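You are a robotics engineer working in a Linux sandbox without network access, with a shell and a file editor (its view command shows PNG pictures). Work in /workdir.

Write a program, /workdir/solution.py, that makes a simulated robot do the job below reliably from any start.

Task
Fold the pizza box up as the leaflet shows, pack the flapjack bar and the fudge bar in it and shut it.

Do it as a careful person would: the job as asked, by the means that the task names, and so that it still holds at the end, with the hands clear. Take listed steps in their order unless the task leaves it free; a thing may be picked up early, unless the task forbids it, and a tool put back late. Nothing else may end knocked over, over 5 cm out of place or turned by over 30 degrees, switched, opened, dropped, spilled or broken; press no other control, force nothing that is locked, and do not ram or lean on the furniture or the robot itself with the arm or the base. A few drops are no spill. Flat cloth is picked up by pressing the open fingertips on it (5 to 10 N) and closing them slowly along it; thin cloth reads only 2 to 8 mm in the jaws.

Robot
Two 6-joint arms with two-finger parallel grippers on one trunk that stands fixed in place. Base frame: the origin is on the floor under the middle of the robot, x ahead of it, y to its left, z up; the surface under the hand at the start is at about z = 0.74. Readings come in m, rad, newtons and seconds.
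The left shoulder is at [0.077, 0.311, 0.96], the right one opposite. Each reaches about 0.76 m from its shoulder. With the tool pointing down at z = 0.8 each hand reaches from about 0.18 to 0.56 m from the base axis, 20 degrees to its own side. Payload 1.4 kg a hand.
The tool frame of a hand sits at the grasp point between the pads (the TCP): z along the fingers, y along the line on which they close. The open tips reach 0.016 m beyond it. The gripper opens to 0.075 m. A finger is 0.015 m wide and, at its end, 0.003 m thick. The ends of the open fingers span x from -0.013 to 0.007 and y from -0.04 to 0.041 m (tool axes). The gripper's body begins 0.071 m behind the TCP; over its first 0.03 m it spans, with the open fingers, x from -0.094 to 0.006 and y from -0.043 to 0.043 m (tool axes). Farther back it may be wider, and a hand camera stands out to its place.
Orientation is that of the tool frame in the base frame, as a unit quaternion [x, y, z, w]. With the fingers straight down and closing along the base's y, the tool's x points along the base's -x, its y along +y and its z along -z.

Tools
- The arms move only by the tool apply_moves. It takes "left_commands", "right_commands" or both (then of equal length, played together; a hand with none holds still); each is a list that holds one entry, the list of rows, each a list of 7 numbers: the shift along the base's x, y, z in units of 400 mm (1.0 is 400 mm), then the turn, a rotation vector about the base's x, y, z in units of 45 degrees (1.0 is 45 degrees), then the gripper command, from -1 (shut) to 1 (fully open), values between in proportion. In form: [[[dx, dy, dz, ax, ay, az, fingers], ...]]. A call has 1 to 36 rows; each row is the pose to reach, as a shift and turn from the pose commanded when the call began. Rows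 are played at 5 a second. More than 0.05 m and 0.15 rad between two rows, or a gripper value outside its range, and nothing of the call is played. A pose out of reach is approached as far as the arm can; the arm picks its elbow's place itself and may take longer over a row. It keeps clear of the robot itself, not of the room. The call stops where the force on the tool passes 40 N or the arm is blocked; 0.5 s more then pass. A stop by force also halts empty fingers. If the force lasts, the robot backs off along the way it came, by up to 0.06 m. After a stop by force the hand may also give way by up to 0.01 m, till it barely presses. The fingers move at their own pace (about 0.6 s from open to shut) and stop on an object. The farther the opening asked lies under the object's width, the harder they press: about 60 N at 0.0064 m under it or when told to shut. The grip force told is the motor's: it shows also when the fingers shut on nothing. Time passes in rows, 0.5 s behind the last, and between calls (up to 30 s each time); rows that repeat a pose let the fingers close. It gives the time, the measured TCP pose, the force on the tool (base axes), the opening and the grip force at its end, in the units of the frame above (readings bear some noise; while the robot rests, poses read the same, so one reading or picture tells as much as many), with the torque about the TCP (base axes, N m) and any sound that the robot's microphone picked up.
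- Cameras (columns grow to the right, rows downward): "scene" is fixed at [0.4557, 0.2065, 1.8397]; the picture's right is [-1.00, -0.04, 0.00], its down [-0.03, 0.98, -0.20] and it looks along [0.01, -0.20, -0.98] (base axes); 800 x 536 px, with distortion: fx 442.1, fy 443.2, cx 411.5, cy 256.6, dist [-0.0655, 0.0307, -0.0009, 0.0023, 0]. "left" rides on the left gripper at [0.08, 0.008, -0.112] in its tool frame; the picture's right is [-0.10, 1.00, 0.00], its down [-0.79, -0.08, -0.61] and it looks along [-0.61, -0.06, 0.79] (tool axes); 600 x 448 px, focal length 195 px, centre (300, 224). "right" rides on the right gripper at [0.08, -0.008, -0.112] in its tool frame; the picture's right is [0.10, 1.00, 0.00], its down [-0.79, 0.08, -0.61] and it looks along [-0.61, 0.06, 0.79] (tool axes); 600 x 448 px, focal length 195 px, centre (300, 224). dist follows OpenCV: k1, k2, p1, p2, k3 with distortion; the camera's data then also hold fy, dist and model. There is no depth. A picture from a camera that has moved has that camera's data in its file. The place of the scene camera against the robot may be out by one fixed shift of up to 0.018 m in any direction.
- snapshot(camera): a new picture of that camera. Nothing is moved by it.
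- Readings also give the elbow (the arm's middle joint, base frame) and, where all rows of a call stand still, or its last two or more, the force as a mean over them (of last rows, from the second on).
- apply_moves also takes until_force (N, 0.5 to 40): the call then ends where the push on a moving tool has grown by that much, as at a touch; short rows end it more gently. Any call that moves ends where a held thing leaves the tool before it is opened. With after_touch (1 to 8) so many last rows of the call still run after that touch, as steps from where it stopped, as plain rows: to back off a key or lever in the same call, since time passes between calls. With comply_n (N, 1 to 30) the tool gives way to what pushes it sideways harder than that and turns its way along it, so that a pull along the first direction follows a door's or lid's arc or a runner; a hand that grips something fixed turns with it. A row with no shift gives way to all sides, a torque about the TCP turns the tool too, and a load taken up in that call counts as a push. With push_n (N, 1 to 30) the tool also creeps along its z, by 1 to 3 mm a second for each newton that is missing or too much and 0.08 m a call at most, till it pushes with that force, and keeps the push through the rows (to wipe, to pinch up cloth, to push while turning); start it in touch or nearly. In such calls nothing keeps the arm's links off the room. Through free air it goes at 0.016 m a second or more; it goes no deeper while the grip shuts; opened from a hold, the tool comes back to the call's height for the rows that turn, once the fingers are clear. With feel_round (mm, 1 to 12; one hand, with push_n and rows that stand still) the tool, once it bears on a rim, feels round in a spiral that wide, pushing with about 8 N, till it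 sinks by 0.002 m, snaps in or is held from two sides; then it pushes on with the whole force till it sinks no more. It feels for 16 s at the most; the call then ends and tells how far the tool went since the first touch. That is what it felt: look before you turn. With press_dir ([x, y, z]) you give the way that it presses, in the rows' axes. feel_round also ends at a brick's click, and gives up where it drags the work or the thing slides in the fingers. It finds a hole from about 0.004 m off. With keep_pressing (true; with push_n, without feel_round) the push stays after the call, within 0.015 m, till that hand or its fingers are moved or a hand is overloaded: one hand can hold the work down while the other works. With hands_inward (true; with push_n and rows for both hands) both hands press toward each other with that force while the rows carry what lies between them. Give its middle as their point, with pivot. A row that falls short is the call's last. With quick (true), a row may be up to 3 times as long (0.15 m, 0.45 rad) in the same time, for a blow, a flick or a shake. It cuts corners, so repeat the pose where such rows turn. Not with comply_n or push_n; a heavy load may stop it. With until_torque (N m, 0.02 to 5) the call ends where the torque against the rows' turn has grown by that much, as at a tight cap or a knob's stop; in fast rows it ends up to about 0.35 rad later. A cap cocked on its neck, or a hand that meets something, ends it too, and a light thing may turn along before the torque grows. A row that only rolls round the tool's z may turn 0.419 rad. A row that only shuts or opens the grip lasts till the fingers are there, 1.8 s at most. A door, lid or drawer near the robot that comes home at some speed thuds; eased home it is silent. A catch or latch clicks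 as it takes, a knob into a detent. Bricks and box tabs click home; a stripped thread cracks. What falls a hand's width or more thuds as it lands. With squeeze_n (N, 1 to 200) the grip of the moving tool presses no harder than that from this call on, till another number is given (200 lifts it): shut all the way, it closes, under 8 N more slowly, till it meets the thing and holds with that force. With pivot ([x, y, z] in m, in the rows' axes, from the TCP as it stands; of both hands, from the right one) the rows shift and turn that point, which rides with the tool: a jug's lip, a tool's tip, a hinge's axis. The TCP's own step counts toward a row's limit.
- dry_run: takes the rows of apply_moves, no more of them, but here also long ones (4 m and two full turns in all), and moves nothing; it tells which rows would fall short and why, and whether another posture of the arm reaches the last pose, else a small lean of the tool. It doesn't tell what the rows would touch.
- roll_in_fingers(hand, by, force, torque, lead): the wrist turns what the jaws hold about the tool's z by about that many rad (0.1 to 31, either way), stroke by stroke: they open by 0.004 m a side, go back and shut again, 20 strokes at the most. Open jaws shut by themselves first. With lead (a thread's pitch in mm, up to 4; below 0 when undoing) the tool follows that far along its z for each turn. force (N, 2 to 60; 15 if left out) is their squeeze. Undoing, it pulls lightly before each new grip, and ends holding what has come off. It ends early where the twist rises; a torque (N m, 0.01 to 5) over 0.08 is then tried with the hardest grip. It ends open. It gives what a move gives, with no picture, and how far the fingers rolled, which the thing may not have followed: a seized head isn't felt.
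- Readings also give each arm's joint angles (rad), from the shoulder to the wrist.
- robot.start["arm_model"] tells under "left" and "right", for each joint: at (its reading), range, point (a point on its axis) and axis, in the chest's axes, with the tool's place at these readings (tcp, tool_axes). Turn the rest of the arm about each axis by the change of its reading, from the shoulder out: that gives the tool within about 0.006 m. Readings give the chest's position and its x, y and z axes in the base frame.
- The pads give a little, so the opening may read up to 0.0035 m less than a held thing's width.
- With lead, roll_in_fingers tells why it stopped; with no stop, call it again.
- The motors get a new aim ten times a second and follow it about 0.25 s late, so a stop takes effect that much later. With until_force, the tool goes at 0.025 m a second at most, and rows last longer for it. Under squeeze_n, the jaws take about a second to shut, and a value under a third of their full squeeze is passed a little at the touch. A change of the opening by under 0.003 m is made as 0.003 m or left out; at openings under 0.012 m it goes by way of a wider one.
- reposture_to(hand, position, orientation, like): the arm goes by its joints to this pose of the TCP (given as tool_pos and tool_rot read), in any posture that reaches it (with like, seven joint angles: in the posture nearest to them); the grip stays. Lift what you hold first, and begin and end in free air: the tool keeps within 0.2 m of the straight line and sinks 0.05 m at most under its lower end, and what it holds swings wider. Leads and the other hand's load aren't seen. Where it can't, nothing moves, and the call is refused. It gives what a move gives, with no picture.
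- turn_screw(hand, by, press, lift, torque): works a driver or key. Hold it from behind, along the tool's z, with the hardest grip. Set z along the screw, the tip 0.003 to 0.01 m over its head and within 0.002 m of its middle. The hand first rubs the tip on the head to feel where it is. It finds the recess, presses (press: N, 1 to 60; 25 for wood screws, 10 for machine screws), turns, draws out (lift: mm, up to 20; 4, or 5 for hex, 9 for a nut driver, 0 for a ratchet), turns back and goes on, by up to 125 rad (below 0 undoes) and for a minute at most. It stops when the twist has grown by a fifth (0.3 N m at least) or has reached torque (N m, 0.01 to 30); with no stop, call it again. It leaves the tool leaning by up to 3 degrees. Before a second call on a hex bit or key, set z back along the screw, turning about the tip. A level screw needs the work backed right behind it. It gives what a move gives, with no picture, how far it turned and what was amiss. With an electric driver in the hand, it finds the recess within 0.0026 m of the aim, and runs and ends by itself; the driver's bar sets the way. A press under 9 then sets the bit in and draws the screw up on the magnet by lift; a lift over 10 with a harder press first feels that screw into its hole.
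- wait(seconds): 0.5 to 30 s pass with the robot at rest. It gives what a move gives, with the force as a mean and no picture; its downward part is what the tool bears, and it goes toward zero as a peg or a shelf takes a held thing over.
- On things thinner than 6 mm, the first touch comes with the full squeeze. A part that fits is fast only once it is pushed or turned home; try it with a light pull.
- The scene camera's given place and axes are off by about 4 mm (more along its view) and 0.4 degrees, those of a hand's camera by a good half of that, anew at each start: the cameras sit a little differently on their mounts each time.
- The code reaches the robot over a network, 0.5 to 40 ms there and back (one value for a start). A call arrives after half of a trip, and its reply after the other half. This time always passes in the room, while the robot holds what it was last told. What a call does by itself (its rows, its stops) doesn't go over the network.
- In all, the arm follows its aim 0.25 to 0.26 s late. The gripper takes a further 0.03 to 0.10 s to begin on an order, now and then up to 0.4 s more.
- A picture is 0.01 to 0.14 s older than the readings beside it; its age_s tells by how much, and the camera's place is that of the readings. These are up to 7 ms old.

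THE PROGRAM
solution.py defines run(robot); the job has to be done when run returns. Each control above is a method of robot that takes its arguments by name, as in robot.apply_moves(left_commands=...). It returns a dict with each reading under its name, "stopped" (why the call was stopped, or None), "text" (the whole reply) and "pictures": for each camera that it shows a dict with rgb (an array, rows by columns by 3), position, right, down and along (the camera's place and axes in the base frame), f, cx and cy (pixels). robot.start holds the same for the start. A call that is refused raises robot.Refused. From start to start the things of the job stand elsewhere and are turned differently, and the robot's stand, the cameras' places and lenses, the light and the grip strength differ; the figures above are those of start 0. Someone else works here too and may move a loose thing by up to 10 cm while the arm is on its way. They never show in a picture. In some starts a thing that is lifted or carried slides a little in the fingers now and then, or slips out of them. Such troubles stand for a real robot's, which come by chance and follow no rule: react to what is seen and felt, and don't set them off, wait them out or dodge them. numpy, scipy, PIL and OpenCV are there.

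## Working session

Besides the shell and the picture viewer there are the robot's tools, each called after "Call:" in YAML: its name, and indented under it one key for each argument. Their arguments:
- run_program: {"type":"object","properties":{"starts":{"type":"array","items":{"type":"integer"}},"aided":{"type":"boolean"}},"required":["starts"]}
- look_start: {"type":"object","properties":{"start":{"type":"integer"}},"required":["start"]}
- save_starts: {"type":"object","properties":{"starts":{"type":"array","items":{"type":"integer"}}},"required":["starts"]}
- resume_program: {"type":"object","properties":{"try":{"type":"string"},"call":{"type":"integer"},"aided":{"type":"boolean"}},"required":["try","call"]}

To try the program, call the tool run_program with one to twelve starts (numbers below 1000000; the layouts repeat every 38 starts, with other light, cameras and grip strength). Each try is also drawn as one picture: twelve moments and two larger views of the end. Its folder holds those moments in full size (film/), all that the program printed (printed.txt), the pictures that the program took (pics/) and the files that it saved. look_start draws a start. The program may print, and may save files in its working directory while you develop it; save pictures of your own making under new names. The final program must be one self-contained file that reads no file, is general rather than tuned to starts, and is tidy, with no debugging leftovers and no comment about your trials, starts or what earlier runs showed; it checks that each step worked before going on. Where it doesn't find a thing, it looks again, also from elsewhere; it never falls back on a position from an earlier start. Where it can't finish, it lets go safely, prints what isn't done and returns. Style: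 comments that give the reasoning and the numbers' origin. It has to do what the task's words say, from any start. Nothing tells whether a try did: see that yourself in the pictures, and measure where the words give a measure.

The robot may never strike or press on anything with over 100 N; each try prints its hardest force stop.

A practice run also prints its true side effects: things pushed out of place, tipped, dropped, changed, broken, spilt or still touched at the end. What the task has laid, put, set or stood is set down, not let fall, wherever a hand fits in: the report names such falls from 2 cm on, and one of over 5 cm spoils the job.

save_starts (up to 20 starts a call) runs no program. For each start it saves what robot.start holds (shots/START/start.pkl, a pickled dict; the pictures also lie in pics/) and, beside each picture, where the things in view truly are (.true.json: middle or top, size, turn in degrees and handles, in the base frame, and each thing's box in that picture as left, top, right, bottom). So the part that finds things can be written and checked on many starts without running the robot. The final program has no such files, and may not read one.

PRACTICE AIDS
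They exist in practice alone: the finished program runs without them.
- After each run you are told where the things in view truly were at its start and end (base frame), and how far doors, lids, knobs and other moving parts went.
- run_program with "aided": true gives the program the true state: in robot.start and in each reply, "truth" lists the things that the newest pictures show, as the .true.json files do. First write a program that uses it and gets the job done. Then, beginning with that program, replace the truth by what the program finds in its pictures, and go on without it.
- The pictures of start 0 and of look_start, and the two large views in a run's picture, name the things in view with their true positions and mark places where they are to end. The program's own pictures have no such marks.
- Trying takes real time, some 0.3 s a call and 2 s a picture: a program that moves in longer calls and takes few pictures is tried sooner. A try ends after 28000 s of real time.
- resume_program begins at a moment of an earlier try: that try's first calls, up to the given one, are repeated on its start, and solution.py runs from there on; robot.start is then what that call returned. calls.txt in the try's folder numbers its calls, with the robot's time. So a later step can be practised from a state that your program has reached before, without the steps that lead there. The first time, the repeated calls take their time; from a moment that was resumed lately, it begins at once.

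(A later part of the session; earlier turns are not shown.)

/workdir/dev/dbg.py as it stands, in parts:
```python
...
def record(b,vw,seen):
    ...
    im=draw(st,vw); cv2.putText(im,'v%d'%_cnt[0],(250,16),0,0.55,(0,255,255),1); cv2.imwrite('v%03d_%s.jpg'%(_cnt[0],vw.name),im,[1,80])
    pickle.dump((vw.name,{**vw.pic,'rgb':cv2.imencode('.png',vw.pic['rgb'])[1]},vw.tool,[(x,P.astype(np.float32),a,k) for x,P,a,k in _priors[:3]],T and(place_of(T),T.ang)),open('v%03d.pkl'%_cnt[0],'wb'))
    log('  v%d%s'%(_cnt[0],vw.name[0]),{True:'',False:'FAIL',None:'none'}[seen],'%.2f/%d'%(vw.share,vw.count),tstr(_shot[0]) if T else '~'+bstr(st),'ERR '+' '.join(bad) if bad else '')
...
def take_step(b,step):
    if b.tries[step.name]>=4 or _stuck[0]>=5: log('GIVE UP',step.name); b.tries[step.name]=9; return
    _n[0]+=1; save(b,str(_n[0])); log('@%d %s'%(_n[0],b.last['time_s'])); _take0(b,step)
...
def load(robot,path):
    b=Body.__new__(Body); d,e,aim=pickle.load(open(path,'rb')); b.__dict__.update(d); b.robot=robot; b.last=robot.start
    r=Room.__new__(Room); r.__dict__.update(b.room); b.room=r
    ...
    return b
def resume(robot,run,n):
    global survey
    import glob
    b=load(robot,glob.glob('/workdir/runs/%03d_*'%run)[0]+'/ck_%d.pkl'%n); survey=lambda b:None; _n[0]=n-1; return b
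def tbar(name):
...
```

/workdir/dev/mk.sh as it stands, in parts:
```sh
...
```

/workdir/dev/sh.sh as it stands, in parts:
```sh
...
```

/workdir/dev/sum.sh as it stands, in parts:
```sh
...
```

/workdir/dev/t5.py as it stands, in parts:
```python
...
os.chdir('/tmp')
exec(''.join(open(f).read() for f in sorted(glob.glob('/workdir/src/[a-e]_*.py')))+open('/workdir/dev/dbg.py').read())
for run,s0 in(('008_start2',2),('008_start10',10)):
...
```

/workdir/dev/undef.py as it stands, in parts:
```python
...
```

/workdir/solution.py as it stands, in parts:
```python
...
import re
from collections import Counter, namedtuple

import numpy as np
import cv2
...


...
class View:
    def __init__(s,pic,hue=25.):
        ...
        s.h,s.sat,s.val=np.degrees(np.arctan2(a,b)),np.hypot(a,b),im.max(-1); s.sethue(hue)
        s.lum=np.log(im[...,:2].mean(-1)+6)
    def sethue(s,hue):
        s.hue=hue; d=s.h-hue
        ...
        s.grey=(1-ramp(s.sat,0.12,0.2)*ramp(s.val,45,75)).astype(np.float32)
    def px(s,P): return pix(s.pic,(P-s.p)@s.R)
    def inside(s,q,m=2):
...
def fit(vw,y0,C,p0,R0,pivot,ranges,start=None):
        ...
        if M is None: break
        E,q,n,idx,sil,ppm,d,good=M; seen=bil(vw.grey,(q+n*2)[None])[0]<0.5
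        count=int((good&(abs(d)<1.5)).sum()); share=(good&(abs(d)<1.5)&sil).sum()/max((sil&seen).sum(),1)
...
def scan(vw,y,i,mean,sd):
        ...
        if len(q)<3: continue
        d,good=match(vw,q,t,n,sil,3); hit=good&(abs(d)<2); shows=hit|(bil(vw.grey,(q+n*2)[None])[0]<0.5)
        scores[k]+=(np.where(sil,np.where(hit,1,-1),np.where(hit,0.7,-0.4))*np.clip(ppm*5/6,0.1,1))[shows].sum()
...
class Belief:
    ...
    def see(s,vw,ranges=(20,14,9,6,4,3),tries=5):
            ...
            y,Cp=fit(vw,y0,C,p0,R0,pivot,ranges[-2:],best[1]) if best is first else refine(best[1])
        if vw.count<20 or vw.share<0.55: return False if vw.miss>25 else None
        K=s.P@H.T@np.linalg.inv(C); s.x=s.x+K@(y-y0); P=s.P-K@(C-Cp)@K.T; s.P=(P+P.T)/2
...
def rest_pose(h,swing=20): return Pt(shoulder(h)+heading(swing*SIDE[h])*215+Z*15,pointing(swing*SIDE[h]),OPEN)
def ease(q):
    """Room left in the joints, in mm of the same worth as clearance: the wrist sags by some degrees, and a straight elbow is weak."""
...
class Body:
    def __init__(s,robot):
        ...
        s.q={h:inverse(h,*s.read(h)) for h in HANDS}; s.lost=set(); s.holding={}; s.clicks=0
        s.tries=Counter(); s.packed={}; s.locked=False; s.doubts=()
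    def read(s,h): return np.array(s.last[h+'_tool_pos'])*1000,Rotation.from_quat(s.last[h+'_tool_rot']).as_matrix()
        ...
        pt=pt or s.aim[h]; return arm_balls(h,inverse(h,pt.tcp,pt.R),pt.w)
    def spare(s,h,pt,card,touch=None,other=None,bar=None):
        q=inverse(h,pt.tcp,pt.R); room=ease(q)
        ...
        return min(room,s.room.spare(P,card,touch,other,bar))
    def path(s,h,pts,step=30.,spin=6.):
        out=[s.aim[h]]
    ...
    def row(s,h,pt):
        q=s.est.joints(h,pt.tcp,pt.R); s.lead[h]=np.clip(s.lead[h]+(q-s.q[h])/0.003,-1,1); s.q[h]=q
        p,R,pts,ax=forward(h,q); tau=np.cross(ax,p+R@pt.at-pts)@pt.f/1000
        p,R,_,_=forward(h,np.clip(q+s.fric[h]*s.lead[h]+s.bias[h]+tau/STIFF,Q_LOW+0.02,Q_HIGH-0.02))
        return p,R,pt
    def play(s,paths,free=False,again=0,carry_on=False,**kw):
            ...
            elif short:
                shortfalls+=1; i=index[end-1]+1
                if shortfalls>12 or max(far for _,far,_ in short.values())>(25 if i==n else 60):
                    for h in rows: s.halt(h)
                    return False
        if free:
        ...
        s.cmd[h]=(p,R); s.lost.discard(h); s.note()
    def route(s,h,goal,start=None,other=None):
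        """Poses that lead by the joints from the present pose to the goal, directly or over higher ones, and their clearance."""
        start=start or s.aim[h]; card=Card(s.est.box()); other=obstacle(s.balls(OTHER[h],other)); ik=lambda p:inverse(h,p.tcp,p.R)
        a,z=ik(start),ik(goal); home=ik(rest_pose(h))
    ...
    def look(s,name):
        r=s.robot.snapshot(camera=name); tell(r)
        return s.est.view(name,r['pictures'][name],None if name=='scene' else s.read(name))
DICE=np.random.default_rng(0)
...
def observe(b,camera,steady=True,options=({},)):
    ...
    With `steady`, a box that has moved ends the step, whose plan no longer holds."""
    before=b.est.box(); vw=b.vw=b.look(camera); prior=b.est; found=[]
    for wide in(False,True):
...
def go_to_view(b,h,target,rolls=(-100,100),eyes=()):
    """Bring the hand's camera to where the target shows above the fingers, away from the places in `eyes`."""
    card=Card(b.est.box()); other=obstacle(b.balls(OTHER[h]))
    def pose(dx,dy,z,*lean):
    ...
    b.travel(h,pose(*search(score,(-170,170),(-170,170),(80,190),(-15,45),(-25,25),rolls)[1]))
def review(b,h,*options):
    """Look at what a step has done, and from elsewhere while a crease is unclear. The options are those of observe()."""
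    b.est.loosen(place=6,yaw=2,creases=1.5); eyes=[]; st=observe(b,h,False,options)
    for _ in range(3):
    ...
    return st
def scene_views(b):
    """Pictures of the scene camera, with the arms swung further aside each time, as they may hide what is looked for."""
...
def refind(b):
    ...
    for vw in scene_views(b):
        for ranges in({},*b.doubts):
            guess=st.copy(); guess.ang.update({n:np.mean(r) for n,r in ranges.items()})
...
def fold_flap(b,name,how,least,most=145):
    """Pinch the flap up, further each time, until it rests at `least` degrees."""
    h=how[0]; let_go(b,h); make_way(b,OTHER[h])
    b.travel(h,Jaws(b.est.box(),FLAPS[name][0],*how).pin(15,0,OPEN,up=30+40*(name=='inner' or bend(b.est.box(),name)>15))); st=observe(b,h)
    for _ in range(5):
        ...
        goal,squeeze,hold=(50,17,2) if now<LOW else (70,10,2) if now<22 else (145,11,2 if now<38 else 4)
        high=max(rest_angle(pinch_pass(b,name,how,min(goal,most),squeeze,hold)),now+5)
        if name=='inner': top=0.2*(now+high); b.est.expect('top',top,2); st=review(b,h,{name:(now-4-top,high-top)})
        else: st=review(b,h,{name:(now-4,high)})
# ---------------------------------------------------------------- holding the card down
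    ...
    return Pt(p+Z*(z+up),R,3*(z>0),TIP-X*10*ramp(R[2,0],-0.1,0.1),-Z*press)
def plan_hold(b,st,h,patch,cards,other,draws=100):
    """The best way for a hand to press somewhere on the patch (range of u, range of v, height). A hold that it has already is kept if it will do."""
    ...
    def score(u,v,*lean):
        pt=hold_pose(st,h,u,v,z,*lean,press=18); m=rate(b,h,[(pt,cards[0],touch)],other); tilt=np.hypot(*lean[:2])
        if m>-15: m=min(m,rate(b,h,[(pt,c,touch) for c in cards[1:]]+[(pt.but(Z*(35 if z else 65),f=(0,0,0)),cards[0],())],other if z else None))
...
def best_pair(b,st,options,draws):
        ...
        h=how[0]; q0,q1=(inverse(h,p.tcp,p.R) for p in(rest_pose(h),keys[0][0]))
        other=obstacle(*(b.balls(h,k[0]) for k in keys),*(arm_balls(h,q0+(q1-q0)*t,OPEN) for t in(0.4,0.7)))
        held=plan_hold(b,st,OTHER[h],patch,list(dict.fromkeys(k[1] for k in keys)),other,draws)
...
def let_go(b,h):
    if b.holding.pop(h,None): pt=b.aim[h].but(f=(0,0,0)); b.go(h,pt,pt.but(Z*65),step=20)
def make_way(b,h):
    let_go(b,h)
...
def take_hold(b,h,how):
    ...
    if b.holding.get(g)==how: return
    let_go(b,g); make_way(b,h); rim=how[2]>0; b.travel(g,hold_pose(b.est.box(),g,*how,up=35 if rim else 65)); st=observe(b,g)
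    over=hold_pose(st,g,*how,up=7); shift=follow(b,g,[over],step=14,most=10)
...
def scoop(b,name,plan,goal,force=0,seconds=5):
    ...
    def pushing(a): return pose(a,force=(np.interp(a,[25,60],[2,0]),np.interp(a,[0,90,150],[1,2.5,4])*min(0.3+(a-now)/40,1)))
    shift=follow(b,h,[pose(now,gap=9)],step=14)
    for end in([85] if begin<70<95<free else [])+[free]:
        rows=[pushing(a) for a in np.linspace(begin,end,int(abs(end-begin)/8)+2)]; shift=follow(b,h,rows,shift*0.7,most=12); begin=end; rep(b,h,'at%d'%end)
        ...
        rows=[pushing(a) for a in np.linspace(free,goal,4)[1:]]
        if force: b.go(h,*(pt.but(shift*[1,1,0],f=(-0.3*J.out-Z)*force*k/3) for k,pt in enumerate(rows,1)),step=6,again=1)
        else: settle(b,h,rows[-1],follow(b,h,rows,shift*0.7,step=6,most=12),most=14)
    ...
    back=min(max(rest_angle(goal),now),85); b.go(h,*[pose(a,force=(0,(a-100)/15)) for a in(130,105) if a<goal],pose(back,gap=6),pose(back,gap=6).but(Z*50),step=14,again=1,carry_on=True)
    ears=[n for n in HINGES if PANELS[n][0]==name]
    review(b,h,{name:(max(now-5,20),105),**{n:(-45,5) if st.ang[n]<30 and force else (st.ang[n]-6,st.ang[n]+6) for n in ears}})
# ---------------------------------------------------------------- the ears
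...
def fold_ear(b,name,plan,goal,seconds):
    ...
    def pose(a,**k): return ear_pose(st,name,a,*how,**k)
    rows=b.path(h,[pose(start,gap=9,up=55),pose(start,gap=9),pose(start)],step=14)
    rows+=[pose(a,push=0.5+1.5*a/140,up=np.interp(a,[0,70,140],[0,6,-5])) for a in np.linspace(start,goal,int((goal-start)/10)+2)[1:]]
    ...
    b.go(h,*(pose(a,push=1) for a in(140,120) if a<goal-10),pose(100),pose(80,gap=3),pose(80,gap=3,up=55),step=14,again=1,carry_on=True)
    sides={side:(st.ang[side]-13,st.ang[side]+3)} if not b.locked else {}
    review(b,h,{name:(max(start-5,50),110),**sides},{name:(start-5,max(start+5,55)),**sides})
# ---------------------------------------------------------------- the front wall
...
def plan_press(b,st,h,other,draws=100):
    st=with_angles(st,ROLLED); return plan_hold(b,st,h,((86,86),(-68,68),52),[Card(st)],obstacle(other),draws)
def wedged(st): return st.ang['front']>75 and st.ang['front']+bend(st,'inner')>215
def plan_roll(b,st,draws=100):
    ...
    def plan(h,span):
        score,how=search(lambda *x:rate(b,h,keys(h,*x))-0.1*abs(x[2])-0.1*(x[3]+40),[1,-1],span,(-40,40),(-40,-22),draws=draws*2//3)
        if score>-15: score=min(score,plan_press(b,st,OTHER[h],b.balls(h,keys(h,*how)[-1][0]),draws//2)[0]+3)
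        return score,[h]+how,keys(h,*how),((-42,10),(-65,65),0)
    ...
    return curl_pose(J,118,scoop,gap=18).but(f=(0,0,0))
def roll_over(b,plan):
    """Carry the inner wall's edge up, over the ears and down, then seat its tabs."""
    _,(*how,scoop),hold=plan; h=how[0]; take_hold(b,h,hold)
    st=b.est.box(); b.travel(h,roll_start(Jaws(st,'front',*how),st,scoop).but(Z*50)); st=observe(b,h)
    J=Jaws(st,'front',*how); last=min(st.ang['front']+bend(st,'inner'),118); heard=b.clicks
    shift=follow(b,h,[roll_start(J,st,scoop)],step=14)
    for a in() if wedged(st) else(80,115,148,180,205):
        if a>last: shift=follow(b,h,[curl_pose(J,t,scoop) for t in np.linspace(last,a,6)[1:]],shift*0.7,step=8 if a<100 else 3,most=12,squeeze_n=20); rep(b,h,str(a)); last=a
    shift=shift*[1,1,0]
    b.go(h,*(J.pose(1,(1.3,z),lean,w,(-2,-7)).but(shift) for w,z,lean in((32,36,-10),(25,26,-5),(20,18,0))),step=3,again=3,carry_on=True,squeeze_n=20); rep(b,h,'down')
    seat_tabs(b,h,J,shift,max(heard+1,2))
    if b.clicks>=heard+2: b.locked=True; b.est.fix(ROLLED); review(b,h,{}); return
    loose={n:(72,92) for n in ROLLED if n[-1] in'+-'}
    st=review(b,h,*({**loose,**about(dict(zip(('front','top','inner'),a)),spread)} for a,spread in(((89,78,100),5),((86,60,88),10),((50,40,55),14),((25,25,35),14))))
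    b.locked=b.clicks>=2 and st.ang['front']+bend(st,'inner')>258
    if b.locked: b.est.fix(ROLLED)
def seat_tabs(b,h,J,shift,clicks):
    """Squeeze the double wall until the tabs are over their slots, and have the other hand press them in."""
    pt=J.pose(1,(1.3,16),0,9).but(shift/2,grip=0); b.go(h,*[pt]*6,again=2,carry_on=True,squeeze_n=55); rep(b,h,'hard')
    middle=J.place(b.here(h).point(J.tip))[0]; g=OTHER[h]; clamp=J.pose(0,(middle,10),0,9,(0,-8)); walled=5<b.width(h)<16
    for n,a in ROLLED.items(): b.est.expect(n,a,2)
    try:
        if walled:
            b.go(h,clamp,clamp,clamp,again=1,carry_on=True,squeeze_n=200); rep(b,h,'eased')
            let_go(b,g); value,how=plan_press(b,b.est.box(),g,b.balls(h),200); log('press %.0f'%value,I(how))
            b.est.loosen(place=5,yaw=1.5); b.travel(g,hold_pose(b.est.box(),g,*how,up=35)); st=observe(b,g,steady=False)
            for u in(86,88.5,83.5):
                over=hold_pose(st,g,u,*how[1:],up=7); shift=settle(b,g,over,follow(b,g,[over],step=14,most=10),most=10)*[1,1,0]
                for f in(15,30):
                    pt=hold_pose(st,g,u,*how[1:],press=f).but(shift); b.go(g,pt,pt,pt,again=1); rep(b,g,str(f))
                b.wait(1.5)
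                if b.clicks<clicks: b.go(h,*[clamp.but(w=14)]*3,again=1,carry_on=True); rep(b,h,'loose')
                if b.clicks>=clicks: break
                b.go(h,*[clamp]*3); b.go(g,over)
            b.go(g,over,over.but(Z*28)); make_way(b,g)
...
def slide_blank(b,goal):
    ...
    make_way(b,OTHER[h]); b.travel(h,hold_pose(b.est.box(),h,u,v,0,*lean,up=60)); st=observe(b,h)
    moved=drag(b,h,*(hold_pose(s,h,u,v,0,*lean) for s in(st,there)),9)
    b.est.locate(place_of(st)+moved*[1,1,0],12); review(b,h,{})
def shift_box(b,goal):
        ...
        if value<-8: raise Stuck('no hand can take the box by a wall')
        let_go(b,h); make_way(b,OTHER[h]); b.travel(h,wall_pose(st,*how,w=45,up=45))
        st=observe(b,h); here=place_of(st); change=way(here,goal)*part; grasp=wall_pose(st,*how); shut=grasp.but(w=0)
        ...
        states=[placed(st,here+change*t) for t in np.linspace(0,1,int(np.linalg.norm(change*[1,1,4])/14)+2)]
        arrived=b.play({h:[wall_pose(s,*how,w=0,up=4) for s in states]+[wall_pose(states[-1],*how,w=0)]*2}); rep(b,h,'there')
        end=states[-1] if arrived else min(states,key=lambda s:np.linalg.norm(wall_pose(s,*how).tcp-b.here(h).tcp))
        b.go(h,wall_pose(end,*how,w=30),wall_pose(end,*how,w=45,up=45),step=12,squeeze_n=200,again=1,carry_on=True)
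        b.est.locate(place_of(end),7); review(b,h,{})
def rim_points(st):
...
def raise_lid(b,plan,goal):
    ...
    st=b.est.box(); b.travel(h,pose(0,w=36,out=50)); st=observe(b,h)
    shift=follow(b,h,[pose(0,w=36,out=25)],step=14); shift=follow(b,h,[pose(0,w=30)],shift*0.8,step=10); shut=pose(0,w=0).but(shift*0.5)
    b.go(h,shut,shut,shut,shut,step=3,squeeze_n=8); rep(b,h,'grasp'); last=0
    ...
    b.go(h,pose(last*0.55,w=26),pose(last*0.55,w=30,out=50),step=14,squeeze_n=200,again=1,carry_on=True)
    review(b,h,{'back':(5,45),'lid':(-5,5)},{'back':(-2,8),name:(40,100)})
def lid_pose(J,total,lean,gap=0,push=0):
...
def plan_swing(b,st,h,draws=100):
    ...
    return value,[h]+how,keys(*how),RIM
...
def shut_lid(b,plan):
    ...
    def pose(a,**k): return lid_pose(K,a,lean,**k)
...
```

```bash
cd /workdir && grep -n "ppm\|outline(\|measure(\|\.grey\|vw.count\|vw.share" src/c_tour.py | cut -c1-200; grep -n "obstacle(" src/[e-j]_*.py | cut -c1-20 | tr '\n' ' '; python3 - <<'E'
exec(open('/workdir/dev/ed.py').read())
rp(C,
("np.maximum(spacing*KX,3)","np.maximum(spacing/2,3)"),("KX,WT,WI=0.5,1.,0.4\n",""),("w=WT*np.where(sil,1,WI)*ppm/","w=np.where(sil,0.45,0.11)*ppm/"),
("        s.lum=np.log(im[...,:2].mean(-1)+6)\n","        s.lum=np.log(im[...,:2].mean(-1)+6); s.room=None\n"),
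("    def px(s,P):","""    def hide(s,centres,radii):
        \"\"\"Mark where the balls of an arm show; its dark faces take on the card's colour, so colour alone doesn't tell.\"\"\"
        depth=(centres-s.p)@s.R[:,2]; ok=depth>np.maximum(radii+10,0.3*np.linalg.norm(centres-s.p,axis=1))
        for (x,y),r in zip(s.px(centres[ok]),radii[ok]*s.pic['f']/depth[ok]): cv2.circle(s.grey,(round(x),round(y)),round(r+2),1,-1)
    def telling(s,q):
        \"\"\"Whether an edge would show at these pixels: not next to an arm, nor against the floor, which may have the card's colour.\"\"\"
        rays=np.c_[(q-[s.pic['cx'],s.pic['cy']])/s.pic['f'],np.ones(len(q))]@s.R.T; P=s.p+rays*((TABLE-s.p[2])/np.minimum(rays[:,2:],-1e-3))
        return (bil(s.grey,q[None])[0]<0.5)&(s.room is None or s.room.on_table(P)>0)
    def px(s,P):"""),
("seen=bil(vw.grey,(q+n*2)[None])[0]<0.5","seen=vw.telling(q+n*2)"),
("shows=hit|(bil(vw.grey,(q+n*2)[None])[0]<0.5)","shows=hit|vw.telling(q+n*2)"))
rp(D,("if vw.count<20 or vw.share<0.55: return False if vw.miss>25 else None","if vw.count<14 or vw.share<0.52: return False if vw.miss>16 else None"))
sub(M,"    def spare(s,h,pt","    def path(","""    def bulk(s,h,*pts):
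        \"\"\"An arm as an obstacle to the other one. The robot's own check goes by the poses that are asked for, so these count too.\"\"\"
        pts=pts or [s.aim[h]]
        return obstacle(*(s.balls(h,pt) for pt in pts),*(arm_balls(h,pressing(h,inverse(h,pt.tcp,pt.R),pt),pt.w) for pt in pts if np.linalg.norm(pt.f)>5))
    def spare(s,h,pt,card,touch=None,other=None,bar=None):
        q=inverse(h,pt.tcp,pt.R); room=ease(q)
        if room<-15: return room-max(0,np.linalg.norm(forward(h,q)[0]-pt.tcp))
        if np.linalg.norm(pt.f)>5:
            P=arm_balls(h,pressing(h,q,pt),pt.w); room=min(room,(beyond(P,CHEST[None])[:,0]-RADII)[BIG].min()-4,np.inf if other is None else apart(P,other)-14)
        return min(room,s.room.spare(arm_balls(h,q,pt.w),card,touch,other,bar))
""")
rp(M,
("def ease(q):","""def pressing(h,q,pt):
    \"\"\"The joint angles to ask for, so that the soft arm, held at q, puts the way point's force on things.\"\"\"
    p,R,pts,ax=forward(h,q); return q+np.cross(ax,p+R@pt.at-pts)@pt.f/1000/STIFF
def ease(q):"""),
("""        p,R,pts,ax=forward(h,q); tau=np.cross(ax,p+R@pt.at-pts)@pt.f/1000
        p,R,_,_=forward(h,np.clip(q+s.fric[h]*s.lead[h]+s.bias[h]+tau/STIFF,""","""        p,R,_,_=forward(h,np.clip(pressing(h,q,pt)+s.fric[h]*s.lead[h]+s.bias[h],"""),
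("""                shortfalls+=1; i=index[end-1]+1
                if shortfalls>12 or max(far for _,far,_ in short.values())>(25 if i==n else 60):
                    for h in rows: s.halt(h)
                    return False""","""                shortfalls+=1; i=index[end-1]+1
                if shortfalls>10 or max(far for _,far,_ in short.values())>(25 if i==n else 50):
                    for h in rows: s.halt(h)
                    raise Stuck('an arm cannot follow its way')"""),
("s.doubts=()","s.doubts=s.outcomes=(); s.checked=False"),
("def route(s,h,goal,start=None,other=None):","def route(s,h,goal):"),
("start=start or s.aim[h]; card=Card(s.est.box()); other=obstacle(s.balls(OTHER[h],other));","start=s.aim[h]; card=Card(s.est.box()); other=s.bulk(OTHER[h]);"),
("""        return s.est.view(name,r['pictures'][name],None if name=='scene' else s.read(name))""",
"""        vw=s.est.view(name,r['pictures'][name],None if name=='scene' else s.read(name)); vw.room=s.room
        for h in HANDS: vw.hide(s.balls(h,s.here(h)),RADII*np.where(DEPTH>200,0.85,1))
        return vw"""))
rp(W,("other=obstacle(b.balls(OTHER[h]))","other=b.bulk(OTHER[h])"),
("before=b.est.box(); vw=b.vw=b.look(camera); prior=b.est; found=[]","before=b.est.box(); vw=b.vw=b.look(camera); prior=b.est; prior.loosen(creases=0.7); found=[]"),
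("for ranges in({},*b.doubts):","for ranges in(*(b.outcomes or[{}]),*b.doubts):"))
sub(W,"def review(","def scene_views","""def panel_middle(st,name):
    R,t=st.frames()[name]; return t+R[:,:2]@POLY[NAMES.index(name)].mean(0)
def review(b,h):
    \"\"\"See which of the outcomes (options as for observe) a step has had; look from elsewhere while a crease is unclear.\"\"\"
    options=b.outcomes or({},); b.est.loosen(place=6,yaw=2,creases=1.5); eyes=[]; st=observe(b,h,False,options); b.outcomes=()
    for _ in range(4):
        unsure=[n for n in options[0] if b.est.doubt(n)>(4 if len(eyes)<2 else 7) and n!='top']
        if not unsure: break
        eyes.append(b.vw.p); go_to_view(b,h,panel_middle(st,max(unsure,key=b.est.doubt)),eyes=eyes); st=observe(b,h,False)
    return st
def take_stock(b):
    \"\"\"See what has come of a step that was broken off.\"\"\"
    target=panel_middle(b.est.box(),next(iter(b.outcomes[0]),'base')); h='left' if target[1]>0 else 'right'
    b.travel(OTHER[h],rest_pose(OTHER[h])); go_to_view(b,h,target); b.est.loosen(place=10,yaw=4); review(b,h)
""")
# ---- steps name their outcomes before they touch the card
rp(F,
("""        high=max(rest_angle(pinch_pass(b,name,how,min(goal,most),squeeze,hold)),now+5)
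        if name=='inner': top=0.2*(now+high); b.est.expect('top',top,2); st=review(b,h,{name:(now-4-top,high-top)})
        else: st=review(b,h,{name:(now-4,high)})""",
"""        b.outcomes=(spread(now,rest_angle(goal+25)),)
        b.outcomes=(spread(now,rest_angle(pinch_pass(b,name,how,min(goal,most),squeeze,hold))),); st=review(b,h)"""),
("""    h=how[0]; let_go(b,h); make_way(b,OTHER[h])
""","""    def spread(low,high):
        low,high=low-4,max(high,low+5); top=0.2*(low+high)
        return {name:(low-top,high-top),'top':(top-3,top+3)} if name=='inner' else {name:(low,high)}
    h=how[0]; make_way(b,OTHER[h]); let_go(b,h)
"""),
("def plan_hold(b,st,h,patch,cards,other,draws=100):","def plan_hold(b,st,h,patch,cards,other,draws=100,press=18):"),
("*lean,press=18); m=rate","*lean,press=press); m=rate"),
("other=obstacle(*(b.balls(h,k[0]) for k in keys),*(arm_balls(h,q0+(q1-q0)*t,OPEN) for t in(0.4,0.7)))","other=np.r_[b.bulk(h,*(k[0] for k in keys)),obstacle(*(arm_balls(h,q0+(q1-q0)*t,OPEN) for t in(0.4,0.7)))]"),
("""    if b.holding.pop(h,None): pt=b.aim[h].but(f=(0,0,0)); b.go(h,pt,pt.but(Z*65),step=20)
""","""    if h not in b.holding: return
    g=OTHER[h]; pt=b.aim[h].but(f=(0,0,0)); up=pt.but(Z*65)
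    if apart(b.balls(h,up),b.bulk(g))<20: b.travel(g,rest_pose(g))
    del b.holding[h]; b.go(h,pt,up,step=20)
def come_clear(b):
    \"\"\"End all pushing, and lift both hands off the work together, so that neither gets in the other's way; then draw them apart.\"\"\"
    b.holding={}; eased={}
    for h in HANDS: pt=b.here(h); eased[h]=pt.but(w=max(pt.w,20))
    lift=max(TABLE+85-min(pt.point(TIP)[2] for pt in eased.values()),0); near=apart(b.balls('left'),b.bulk('right'))<60
    raised={h:pt.but(Z*lift) for h,pt in eased.items() if near or lift>10 and pt.point(TIP)[2]<TABLE+75}
    parted={h:pt.but(unit((shoulder(h)-pt.tcp)*[1,1,0])*55) for h,pt in raised.items() if near}
    for poses in({h:eased[h] for h in raised},raised,parted):
        with suppress(Stuck):
            if poses: b.play({h:b.path(h,[pt],step=14) for h,pt in poses.items()},squeeze_n=200,again=1,carry_on=True)
"""),
("""    let_go(b,g); make_way(b,h); rim""","""    make_way(b,h); let_go(b,g); rim"""),
("""    shift=follow(b,h,[pose(now,gap=9)],step=14)
    for end in""","""    b.outcomes=({name:(max(now-5,20),105),**{n:(-50,8) if force else (st.ang[n]-6,st.ang[n]+6) for n in HINGES if PANELS[n][0]==name}},)
    shift=follow(b,h,[pose(now,gap=9)],step=14)
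    for end in"""),
("""        if force: b.go(h,*(pt.but(shift*[1,1,0],f=(-0.3*J.out-Z)*force*k/3) for k,pt in enumerate(rows,1)),step=6,again=1)""",
"""        if force: b.go(h,*(pt.but(shift*[1,1,0],f=-J.out*across-Z*down*force) for pt,across,down in zip(rows,(4.5,7,7.5),(0.17,0.5,1))),step=6,again=1)"""),
("""    ears=[n for n in HINGES if PANELS[n][0]==name]
    review(b,h,{name:(max(now-5,20),105),**{n:(-45,5) if st.ang[n]<30 and force else (st.ang[n]-6,st.ang[n]+6) for n in ears}})""","    review(b,h)"),
("""    rows=b.path(h,[pose(start,gap=9,up=55),pose(start,gap=9)""","""    b.outcomes=({name:(start-10,125),**({} if b.locked else {side:(st.ang[side]-13,st.ang[side]+5)})},)
    rows=b.path(h,[pose(start,gap=9,up=55),pose(start,gap=9)"""),
("""    sides={side:(st.ang[side]-13,st.ang[side]+3)} if not b.locked else {}
    review(b,h,{name:(max(start-5,50),110),**sides},{name:(start-5,max(start+5,55)),**sides})""","    review(b,h)"),
("[Card(st)],obstacle(other),draws)","[Card(st)],other,draws,26)"),
("b.balls(h,keys(h,*how)[-1][0]),draws//2)","b.bulk(h,keys(h,*how)[-1][0]),draws//2)"))
sub(F,"def roll_over(",None,'''def roll_over(b,plan):
    """Carry the inner wall's edge up, over the ears and down, then seat its tabs."""
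    _,(*how,scoop),hold=plan; h=how[0]; take_hold(b,h,hold)
    st=b.est.box(); b.travel(h,roll_start(Jaws(st,'front',*how),st,scoop).but(Z*50)); st=observe(b,h)
    J=Jaws(st,'front',*how); last=min(st.ang['front']+bend(st,'inner'),118); clicks=max(b.clicks+1,2); loose={n:(72,92) for n in ROLLED if n[-1] in'+-'}
    b.outcomes=tuple({**about(dict(zip(('front','top','inner'),a)),spread),**loose} for a,spread in(((89,78,100),5),((86,60,88),10),((50,40,55),14),((25,25,35),14)))
    shift=follow(b,h,[roll_start(J,st,scoop)],step=14)
    for a in() if wedged(st) else(80,115,148,180,205):
        if a>last: shift=follow(b,h,[curl_pose(J,t,scoop) for t in np.linspace(last,a,6)[1:]],shift*0.7,step=8 if a<100 else 3,most=12,squeeze_n=20); rep(b,h,str(a)); last=a
    shift=shift*[1,1,0]; heard=b.clicks
    b.go(h,*(J.pose(1,(1.3,z),lean,w,(-2,-7)).but(shift) for w,z,lean in((32,36,-10),(25,26,-5),(20,18,0))),step=3,again=3,carry_on=True,squeeze_n=20); rep(b,h,'down')
    try: seat_tabs(b,h,J,shift,clicks)
    finally:
        if b.clicks>=heard+2: b.locked=True; b.est.fix(ROLLED); b.outcomes=({},)
    b.go(h,*[b.here(h).but(w=26)]*2,squeeze_n=200,again=1,carry_on=True); come_clear(b); make_way(b,OTHER[h]); st=review(b,h)
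    if b.clicks>=2 and st.ang['front']+bend(st,'inner')>258: b.locked=True; b.est.fix(ROLLED)
def seat_tabs(b,h,J,shift,clicks):
    """Squeeze the double wall until the tabs are over their slots, and have the other hand press them in."""
    pt=J.pose(1,(1.3,16),0,9).but(shift/2,grip=0); b.go(h,*[pt]*6,again=2,carry_on=True,squeeze_n=55); rep(b,h,'hard')
    if not 5<b.width(h)<16: return
    g=OTHER[h]; clamp=J.pose(0,(J.place(b.here(h).point(J.tip))[0],10),0,9,(0,-8))
    for n,a in ROLLED.items(): b.est.expect(n,a,2)
    b.go(h,clamp,clamp,clamp,again=1,carry_on=True,squeeze_n=200); rep(b,h,'eased')
    pt=b.aim[g].but(f=(0,0,0)); del b.holding[g]; b.go(g,pt,pt.but(Z*65),step=20); value,how=plan_press(b,b.est.box(),g,b.bulk(h),200); log('press %.0f'%value,I(how))
    b.est.loosen(place=5,yaw=1.5); b.travel(g,hold_pose(b.est.box(),g,*how,up=35)); st=observe(b,g,steady=False)
    for u in(86,88.5,83.5):
        over=hold_pose(st,g,u,*how[1:],up=7); shift=settle(b,g,over,follow(b,g,[over],step=14,most=10),most=10)*[1,1,0]
        for f in(15,30):
            pt=hold_pose(st,g,u,*how[1:],press=f).but(shift); b.go(g,pt,pt,pt,again=1); rep(b,g,str(f))
        b.wait(1.5)
        if b.clicks<clicks: b.go(h,*[clamp.but(w=14)]*3,again=1,carry_on=True); rep(b,h,'loose')
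        if b.clicks>=clicks: return b.go(g,over)
        b.go(h,*[clamp]*3); b.go(g,over)
''')
rp(G,("b.est.locate(place_of(st)+moved*[1,1,0],12); review(b,h,{})","b.est.locate(place_of(st)+moved*[1,1,0],12); review(b,h)"),
("b.est.locate(place_of(end),7); review(b,h,{})","b.est.locate(place_of(end),7); review(b,h)"),
("let_go(b,h); make_way(b,OTHER[h]); b.travel(h,wall_pose","make_way(b,OTHER[h]); let_go(b,h); b.travel(h,wall_pose"),
("        arrived=b.play","        b.outcomes=({},); arrived=b.play"),
("    moved=drag(b,h,*(hold","    b.outcomes=({},); moved=drag(b,h,*(hold"))
rp(H,("""    shift=follow(b,h,[pose(0,w=36,out=25)]""","""    b.outcomes=({'back':(5,45),'lid':(-5,5)},{'back':(-2,8),name:(40,100)})
    shift=follow(b,h,[pose(0,w=36,out=25)]"""),
("    review(b,h,{'back':(5,45),'lid':(-5,5)},{'back':(-2,8),name:(40,100)})","    review(b,h)"),
("obstacle(b.balls(h,lid_pose(Jaws(st,'back',h,*how[:3]),165,how[3])))","b.bulk(h,lid_pose(Jaws(st,'back',h,*how[:3]),165,how[3]))"),
("obstacle(b.balls(h),b.balls(h,lid(170,0)))","b.bulk(h,b.aim[h],lid(170,0))"),
("    shift=follow(b,h,[pose(now,gap=overhang(st))],step=14)","    b.outcomes=AJAR; b.checked=False\n    shift=follow(b,h,[pose(now,gap=overhang(st))],step=14)"),
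("creases=1.5); ends=list(AJAR)","creases=1.5)"),
("ends.insert(0,{'back':(86,91),'lid':(87,95),'flap':(86,92)})","b.outcomes=(CLOSED,*AJAR)"),
("b.doubts=AJAR; review(b,h,*ends)","b.doubts=AJAR; review(b,h)"),
("def shut_lid(","CLOSED={'back':(86,91),'lid':(87,95),'flap':(86,92)}\ndef shut_lid("))
open(H,'a').write('''def check_lid(b):
    """Card creeps back for some seconds, so the lid is looked at again after a quarter of a minute without a hand on it."""
    for h in HANDS: make_way(b,h)
    b.wait(15); b.outcomes=(CLOSED,*AJAR); take_stock(b); b.checked=True
''')
p=I
rp(I,("let_go(b,h); make_way(b,OTHER[h])\n","make_way(b,OTHER[h]); let_go(b,h)\n"),("let_go(b,h); make_way(b,OTHER[h]); lies","make_way(b,OTHER[h]); let_go(b,h); lies"))
sub(J,"def come_clear(","def run(",'''def do_job(b):
    """Returns what could not be done, or None."""
    survey(b); lost=False; troubles=0
    while troubles<25:
        try:
            if lost: lost=False; refind(b)
            if b.outcomes: take_stock(b)
            step=next_step(b)
            if step is None: return None
            if b.tries[step.name]>=6: break
            take_step(b,step)
        except Stuck as why: log('STUCK',why); troubles+=1; lost=isinstance(why,Lost); come_clear(b)
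    return next_step(b).name
''')
rp(J,("plan_shut,shut_lid,6,FOR_LID)\n","plan_shut,shut_lid,6,FOR_LID)\n    if not b.checked: return Step('check the lid',lambda b,st,draws:(0,),lambda b,plan:check_lid(b),0,None)\n"),
("        if b.room: b.play({h:b.route(h,rest_pose(h))[1]},squeeze_n=200)","        with suppress(Stuck):\n            if b.room: b.play({h:b.route(h,rest_pose(h))[1]},squeeze_n=200)"))
rp(A,("from collections import Counter, namedtuple\n","from collections import Counter, namedtuple\nfrom contextlib import suppress\n"))
rp('/workdir/dev/dbg.py',("_stuck[0]>=5","_stuck[0]>=7"),("(vw.name,{**vw.pic,'rgb':cv2.imencode('.png',vw.pic['rgb'])[1]}","(vw.name,{**vw.pic,'rgb':cv2.imencode('.png',vw.pic['rgb'])[1],'grey':cv2.imencode('.png',(vw.grey*255).astype(np.uint8))[1],'edge':b.room.edge}"),
("def resume(robot,run,n):","def resume(robot,run,n):\n    'run: folder name'"),("glob.glob('/workdir/runs/%03d_*'%run)[0]+'/ck_%d.pkl'%n","'/workdir/runs/%s/ck_%d.pkl'%(run,n)"),("b.__dict__.update(d); b.robot","b.outcomes=(); b.checked=False; b.__dict__.update(d); b.robot"))
E
sh dev/mk.sh; python3 dev/undef.py solution.py; cat dev/ed.py | head -12
```

```text
src/e_move.py:108:   src/e_watch.py:32:   src/f_fold.py:118:   src/f_fold.py:233:   src/h_lid.py:46:     src/h_lid.py:79:     unused ['I1', 'box_state', 'finger', 'os', 'resume', 'run']
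def sub(path,old_start,old_end,new):
    s=open(path).read(); i=s.index(old_start); j=s.index(old_end,i) if old_end else len(s)
    open(path,'w').write(s[:i]+new+s[j:])
def rp(path,*pairs):
    s=open(path).read()
    for a,b in pairs:
        assert a in s,a
        s=s.replace(a,b)
    open(path,'w').write(s)
A,B,C,T,D,R,M,W,F,G,H,I,J=('/workdir/src/%s.py'%n for n in'a_base b_box c_see c_tour d_est d_room e_move e_watch f_fold g_place h_lid i_bars j_job'.split())
```

Call:
run_program:
  starts: [26,9]
  aided: true

```text
start 26: the program ran to its end; ended at 823 s after 354 calls; force stops 0; side effects: none; picture: runs/070_start26/film.png
truly, at the start (base frame, m): pizza box middle [0.404, -0.175, 0.741], turned 175.0 degrees; flapjack bar middle [0.431, 0.183, 0.748], turned 121.0 degrees; pizza box inside top [0.404, -0.176, 0.743], turned 175.0 degrees; fudge bar middle [0.575, 0.191, 0.748], turned 79.0 degrees; pizza box right side middle [0.292, -0.164, 0.741], turned to -0.0 degrees (shut 90.0, open 0.0); pizza box right front ear middle [0.303, -0.047, 0.741], turned to -0.0 degrees (shut 90.0, open 0.0); pizza box right back ear middle [0.281, -0.281, 0.741], turned to 0.0 degrees (shut 90.0, open 0.0); pizza box front wall middle [0.416, -0.057, 0.741], turned to -0.0 degrees (shut 90.0, open 0.0); pizza box wall top middle [0.419, -0.027, 0.741], turned to -0.0 degrees (shut 90.0, open 0.0); pizza box back wall middle [0.393, -0.292, 0.741], turned to -0.0 degrees (shut 90.0, open 0.0); pizza box inner wall middle [0.421, 0.002, 0.741], turned to -0.0 degrees (shut 90.0, open 0.0); pizza box left side middle [0.517, -0.185, 0.741], turned to 0.0 degrees (shut 90.0, open 0.0); pizza box left front ear middle [0.528, -0.068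, 0.741], turned to -0.0 degrees (shut 90.0, open 0.0); pizza box right lid wing middle [0.28, -0.399, 0.741], turned to 0.0 degrees (shut 90.0, open 0.0); pizza box left back ear middle [0.506, -0.302, 0.741], turned to 0.0 degrees (shut 90.0, open 0.0); pizza box lid middle [0.382, -0.405, 0.741], turned to 0.0 degrees (shut 90.0, open 0.0)
truly, at the end (base frame, m): pizza box middle [0.45, -0.109, 0.742], turned 163.0 degrees; flapjack bar middle [0.431, 0.183, 0.748], turned 121.0 degrees; pizza box inside top [0.449, -0.11, 0.743], turned 163.0 degrees; fudge bar middle [0.575, 0.191, 0.748], turned 79.0 degrees; pizza box right lid wing middle [0.284, -0.304, 0.742], turned to 0.0 degrees (shut 90.0, open 0.0); pizza box lid flap middle [0.353, -0.434, 0.742], turned to 0.0 degrees (shut 90.0, open 0.0); pizza box lid middle [0.384, -0.33, 0.741], turned to -0.0 degrees (shut 90.0, open 0.0); pizza box right back ear middle [0.367, -0.177, 0.77], turned to 89.3 degrees (shut 90.0, open 0.0); pizza box back wall middle [0.416, -0.222, 0.741], turned to -0.0 degrees (shut 90.0, open 0.0); pizza box left lid wing middle [0.481, -0.363, 0.742], turned to 0.0 degrees (shut 90.0, open 0.0); pizza box left back ear middle [0.481, -0.21, 0.77], turned to 89.3 degrees (shut 90.0, open 0.0); pizza box right side middle [0.365, -0.083, 0.768], turned to 85.3 degrees (shut 90.0, open 0.0); pizza box left side middle [0.534, -0.134, 0.768], turned to 85.6 degrees (shut 90.0, open 0.0)
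truly, parts that move: pizza box right side turns from 90 (shut) to 0 (open) degrees: -0 at the start, -0 to 148.7 on the way, 85.3 at the end; pizza box right front ear turns from 90 (shut) to 0 (open) degrees: -0 at the start, -28.3 to 153 on the way, 84 at the end; pizza box right back ear turns from 90 (shut) to 0 (open) degrees: 0 at the start, -28.5 to 159.2 on the way, 89.3 at the end; pizza box front wall turns from 90 (shut) to 0 (open) degrees: -0 at the start, -0.1 to 18.5 on the way, 3.7 at the end; pizza box wall top turns from 90 (shut) to 0 (open) degrees: -0 at the start, -0.4 to 10 on the way, 1.4 at the end; pizza box back wall turns from 90 (shut) to 0 (open) degrees: -0 at the start, -0.4 to 0.1 on the way, -0 at the end; pizza box inner wall turns from 90 (shut) to 0 (open) degrees: -0 at the start, -0.1 to 146.5 on the way, 75.6 at the end; pizza box left side turns from 90 (shut) to 0 (open) degrees: 0 at the start, 0 to 146.1 on the way, 85.6 at the end
Not done: roll the front, and what follows it.

start 9: the program ran to its end; ended at 471 s after 222 calls; force stops 1, the hardest at 40 N; side effects: none; picture: runs/070_start9/film.png
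truly, at the start (base frame, m): pizza box middle [0.403, -0.129, 0.741], turned 116.0 degrees; flapjack bar middle [0.57, 0.179, 0.748], turned 94.0 degrees; pizza box inside top [0.401, -0.129, 0.743], turned 116.0 degrees; fudge bar middle [0.67, 0.077, 0.748], turned 99.0 degrees; pizza box back wall middle [0.296, -0.181, 0.741], turned to -0.0 degrees (shut 90.0, open 0.0); pizza box left back ear middle [0.347, -0.282, 0.741], turned to 0.0 degrees (shut 90.0, open 0.0); pizza box left side middle [0.453, -0.23, 0.741], turned to 0.0 degrees (shut 90.0, open 0.0); pizza box right back ear middle [0.247, -0.079, 0.741], turned to 0.0 degrees (shut 90.0, open 0.0); pizza box right side middle [0.352, -0.027, 0.741], turned to 0.0 degrees (shut 90.0, open 0.0); pizza box lid middle [0.195, -0.231, 0.741], turned to 0.0 degrees (shut 90.0, open 0.0); pizza box left lid wing middle [0.238, -0.325, 0.741], turned to 0.0 degrees (shut 90.0, open 0.0); pizza box front wall middle [0.509, -0.076, 0.741], turned to -0.0 degrees (shut 90.0, open 0.0); pizza box right lid wing middle [0.147, -0.14, 0.741], turned to 0.0 degrees (shut 90.0, open 0.0); pizza box left front ear middle [0.558, -0.178, 0.741], turned to -0.0 degrees (shut 90.0, open 0.0); pizza box wall top middle [0.535, -0.063, 0.741], turned to -0.0 degrees (shut 90.0, open 0.0); pizza box right front ear middle [0.458, 0.025, 0.741], turned to -0.0 degrees (shut 90.0, open 0.0)
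truly, at the end (base frame, m): pizza box middle [0.419, -0.135, 0.742], turned 124.0 degrees; flapjack bar middle [0.57, 0.179, 0.748], turned 94.0 degrees; pizza box inside top [0.418, -0.136, 0.743], turned 124.0 degrees; fudge bar middle [0.67, 0.077, 0.748], turned 99.0 degrees; pizza box left lid wing middle [0.281, -0.35, 0.742], turned to 0.0 degrees (shut 90.0, open 0.0); pizza box lid middle [0.227, -0.263, 0.741], turned to -0.0 degrees (shut 90.0, open 0.0); pizza box left back ear middle [0.382, -0.237, 0.774], turned to 90.3 degrees (shut 90.0, open 0.0); pizza box lid flap middle [0.136, -0.323, 0.742], turned to 0.7 degrees (shut 90.0, open 0.0); pizza box back wall middle [0.321, -0.2, 0.741], turned to 0.0 degrees (shut 90.0, open 0.0); pizza box right back ear middle [0.312, -0.131, 0.773], turned to 91.3 degrees (shut 90.0, open 0.0); pizza box right lid wing middle [0.167, -0.179, 0.742], turned to 0.0 degrees (shut 90.0, open 0.0); pizza box left side middle [0.471, -0.212, 0.767], turned to 76.0 degrees (shut 90.0, open 0.0); pizza box right side middle [0.369, -0.059, 0.768], turned to 80.2 degrees (shut 90.0, open 0.0); pizza box left front ear middle [0.572, -0.153, 0.766], turned to -14.1 degrees (shut 90.0, open 0.0)
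truly, parts that move: pizza box back wall turns from 90 (shut) to 0 (open) degrees: -0 at the start, -3 to 0.1 on the way, 0 at the end; pizza box left back ear turns from 90 (shut) to 0 (open) degrees: 0 at the start, -34.5 to 160.5 on the way, 90.3 at the end; pizza box left side turns from 90 (shut) to 0 (open) degrees: 0 at the start, 0 to 150.5 on the way, 76 at the end; pizza box right back ear turns from 90 (shut) to 0 (open) degrees: 0 at the start, -75.2 to 161.7 on the way, 91.3 at the end; pizza box right side turns from 90 (shut) to 0 (open) degrees: 0 at the start, 0 to 160.1 on the way, 80.2 at the end; pizza box lid turns from 90 (shut) to 0 (open) degrees: 0 at the start, -0.2 to 2.3 on the way, -0 at the end; pizza box left lid wing turns from 90 (shut) to 0 (open) degrees: 0 at the start, 0 to 0 on the way, 0 at the end; pizza box front wall turns from 90 (shut) to 0 (open) degrees: -0 at the start, -0 to 0.7 on the way, -0 at the end
Not done: turn fear-, and what follows it.
```

```bash
cd /workdir; sh dev/sum.sh 070 | fold -w 4000
```

```text
== runs/070_start26
#pinch side- 13r t31;pinch side+ only -2;shift 393,-176,86 -> 440,-110,75;#pinch side+ 8r t109;#crease side+ 13r t149;#crease side- 13r t181;#turn bear+ 10r t214;#turn bear- 11r t239;#turn fear+ 14l t264;#turn fear- 9l t301;#pinch inner -5r t323;2x !! row 11 (right hand): the arm was blocked (hand on s ; !! row 10 (right hand): the arm was blocked (hand on s ; !! row 14 (right hand): the arm was blocked (hand on s ; !! row 10 (right hand): the arm was blocked (hand on s ;#pinch inner -6r t376;5x !! row 10 (right hand): the arm was blocked (hand on s ;#pinch inner -3l t408;#true side- 14r t437;roll the front only 2;#roll the front 2l t455;roll the front only 2;#roll the front 2l t538;#true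 side- 12r t620;#roll the front 1l t640;#roll the front -0l t709;#true side- 10r t780;GIVE UP roll the front;2x OOR right other arm;
Not done: roll the front, and what follows it.
== runs/070_start9
#pinch side- 13r t32;#pinch side+ 13r t82;#crease side+ 15l t119;#crease side- 15r t148;#turn bear+ 5r t180;#turn bear+ 9r t206;#turn bear+ 7r t230;#turn bear- 9r t270;#turn bear- 8r t288;#turn fear+ 12l t310;#turn fear- 7r t350;STUCK the box has moved;OOR left other arm;#turn fear- 10r t378;STUCK the box has moved;#turn fear- 8r t387; v48r FAIL 0.47/34 ERR fear-:-7~4;STUCK the box is not as expected;OOR left other arm;2x OOR right other arm;refind 0.87 420,-136,34 {};#turn fear- 8r t429; v52r FAIL 0.27/22 ;STUCK the box is not as expected;OOR left other arm;OOR right other arm;11x OOR left joint 6;STUCK an arm cannot follow its way;GIVE UP turn fear-;
Not done: turn fear-, and what follows it.
```

```bash
cd /workdir && sh dev/sh.sh 070_start9 3 14 140 | grep -v "^@\|hold [lr] " | cut -c1-130
```

```text
#crease side+ 15:l,1,27,0,-12 hold -75,-47,0,14,6,26 t119 cpu8
  v15r  0.88/180  
  v16l  0.88/102  
    at130 l 28,67,35 e 1,3,2 F -4,10,3 w34/1 | side+=122
    held l 27,54,12 e 0,3,-13 F 0,4,18 w34/0 | side+=160 fear+=-75 bear+=-75
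  v17l  0.92/103 side+=92 fear+=-39 bear+=-39 ERR fear+:-21~9 bear+:-21~13
  v18l  0.85/149  
#crease side- 15:r,-1,5,0,-12 hold 112,37,0,19,-10,30 t148 cpu10
  v19l  0.92/158  
  v20r  0.78/119  
    at130 r 5,-64,30 e -1,0,-4 F 5,-4,1 w34/0 | side-=130
    held r 2,-53,19 e -4,3,-6 F 2,-6,20 w34/1 | side-=150 fear-=-34 bear-=-34
  v21r  0.85/125 side-=87 fear-=-14 bear-=-14 ERR bear-:-20~7
  v22r  0.72/108  
#turn bear+ 5:r,-3,-6,-100,23,0 hold 112,37,0,19,-10,30 t180 cpu12
  v23r  0.80/119  
    swept r -61,72,22 e -9,12,3 F -3,0,3 w0/39 | side+=118 bear+=1 B411,-132,32
    held r -47,64,20 e 3,16,4 F 2,2,0 w0/38 | side+=126
  v24r  0.87/190 side+=92 
  v25r  0.82/162  
#turn bear+ 9:r,1,-2,-75,28,0 hold 112,37,0,19,-10,30 t206 cpu16
  v26r  0.78/122  
    swept r -135,68,37 e -84,9,14 F -16,-2,9 w0/40 | side+=94 bear+=27 B419,-135,34
    held r -132,69,38 e -92,11,17 F -13,-1,8 w0/41 | bear+=29
  v27r  0.82/179 side+=92 bear+=5 
  v28r  0.80/161  
#turn bear+ 7:r,5,31,50,26,0 hold 113,28,0,23,-4,3 t230 cpu19
  v29l  0.85/180  
  v30r  0.85/83  
    swept r -58,71,25 e -7,9,4 F -6,1,2 w0/41 | side+=83 bear+=162
    held r -48,62,19 e 4,8,1 F 3,-1,-1 w0/41 | bear+=158
  v31r  0.88/131 bear+=92 
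  v32r  0.85/205  
  v33r  0.91/168  
#turn bear- 9:r,11,6,32,26,0 hold 113,28,0,23,-4,3 t270 cpu22
  v34r  0.91/154  
    swept r -91,-81,24 e -40,-17,0 F -10,1,2 w0/38 | back=-3 lid=2 side+=85 side-=107 bear-=14 TILT1
    held r -46,-78,26 e 0,-24,4 F 2,-3,-1 w0/38 | back=0 lid=-0 side-=111 bear-=2
  v35r  0.86/165 side-=87 
#turn bear- 8:r,18,20,24,23,0 hold 113,28,0,23,-4,3 t288 cpu24
  v36r  0.77/124  
    swept r -60,-67,22 e -6,-7,0 F -3,2,2 w0/38 | side-=81 bear-=160
    held r -48,-61,23 e 3,-10,2 F 3,-2,-1 w0/38 | side-=78 bear-=156
  v37r  0.88/158 side-=76 bear-=90 
  v38r  0.88/189  
#turn fear+ 12:l,14,-15,35,30,0 hold -52,3,0,2,-1,-30 t310 cpu27
  v39r  0.90/206  
   !! row 3 (right hand):  limit at 40 N (the readings ar 
  v40l  0.89/106  
    swept l 59,57,24 e 0,-1,-4 F 5,-7,-1 w0/41 | side+=82 fear+=143
    held l 59,55,37 e -1,-2,1 F -2,3,-2 w0/41 | side+=80 fear+=138
  v41l  0.93/124 fear+=78 
  v42l  0.77/133  
  v43l  0.93/64  
#turn fear- 7:r,20,6,-31,27,0 hold -123,0,0,21,-6,-48 t350 cpu30
  v44l  0.88/142  
  v45r  0.62/37  ERR B-34,-13,0 fear-:-7~1
STUCK the box has moved
   !! row 1 (left hand): the arm was blocked (hand on som ['left OOR: row 1 would meet the other arm; short by 0.011 m and 0.017 r
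#turn fear- 10:r,12,2,44,25,0 hold -34,7,0,21,-7,-48 t378 cpu32
  v46l  0.87/157  ERR fear-:-7~4
STUCK the box has moved
#turn fear- 8:r,15,18,54,25,0 hold -122,17,0,15,-9,-79 t387 cpu36
  v47l  0.93/136  ERR fear-:-7~4
  v48r FAIL 0.47/34  ERR fear-:-7~4
STUCK the box is not as expected
   !!  ['left OOR: row 3 would meet the other arm; short by 0.01 m and 0.017 rad)']
   (3 OOR)
refind 0.87 420,-136,34 {}
  v49r  0.88/215  ERR fear-:-9~4
  v50r  0.84/197  
#turn fear- 8:r,17,-10,42,29,0 hold -119,10,0,21,6,-99 t429 cpu40
  v51l  0.93/151  
  v52r FAIL 0.27/22  
STUCK the box is not as expected
   !!  ['left OOR: row 3 would meet the other arm; short by 0.011 m and 0.017 rad)']
   (13 OOR)
STUCK an arm cannot follow its way
GIVE UP turn fear-
```

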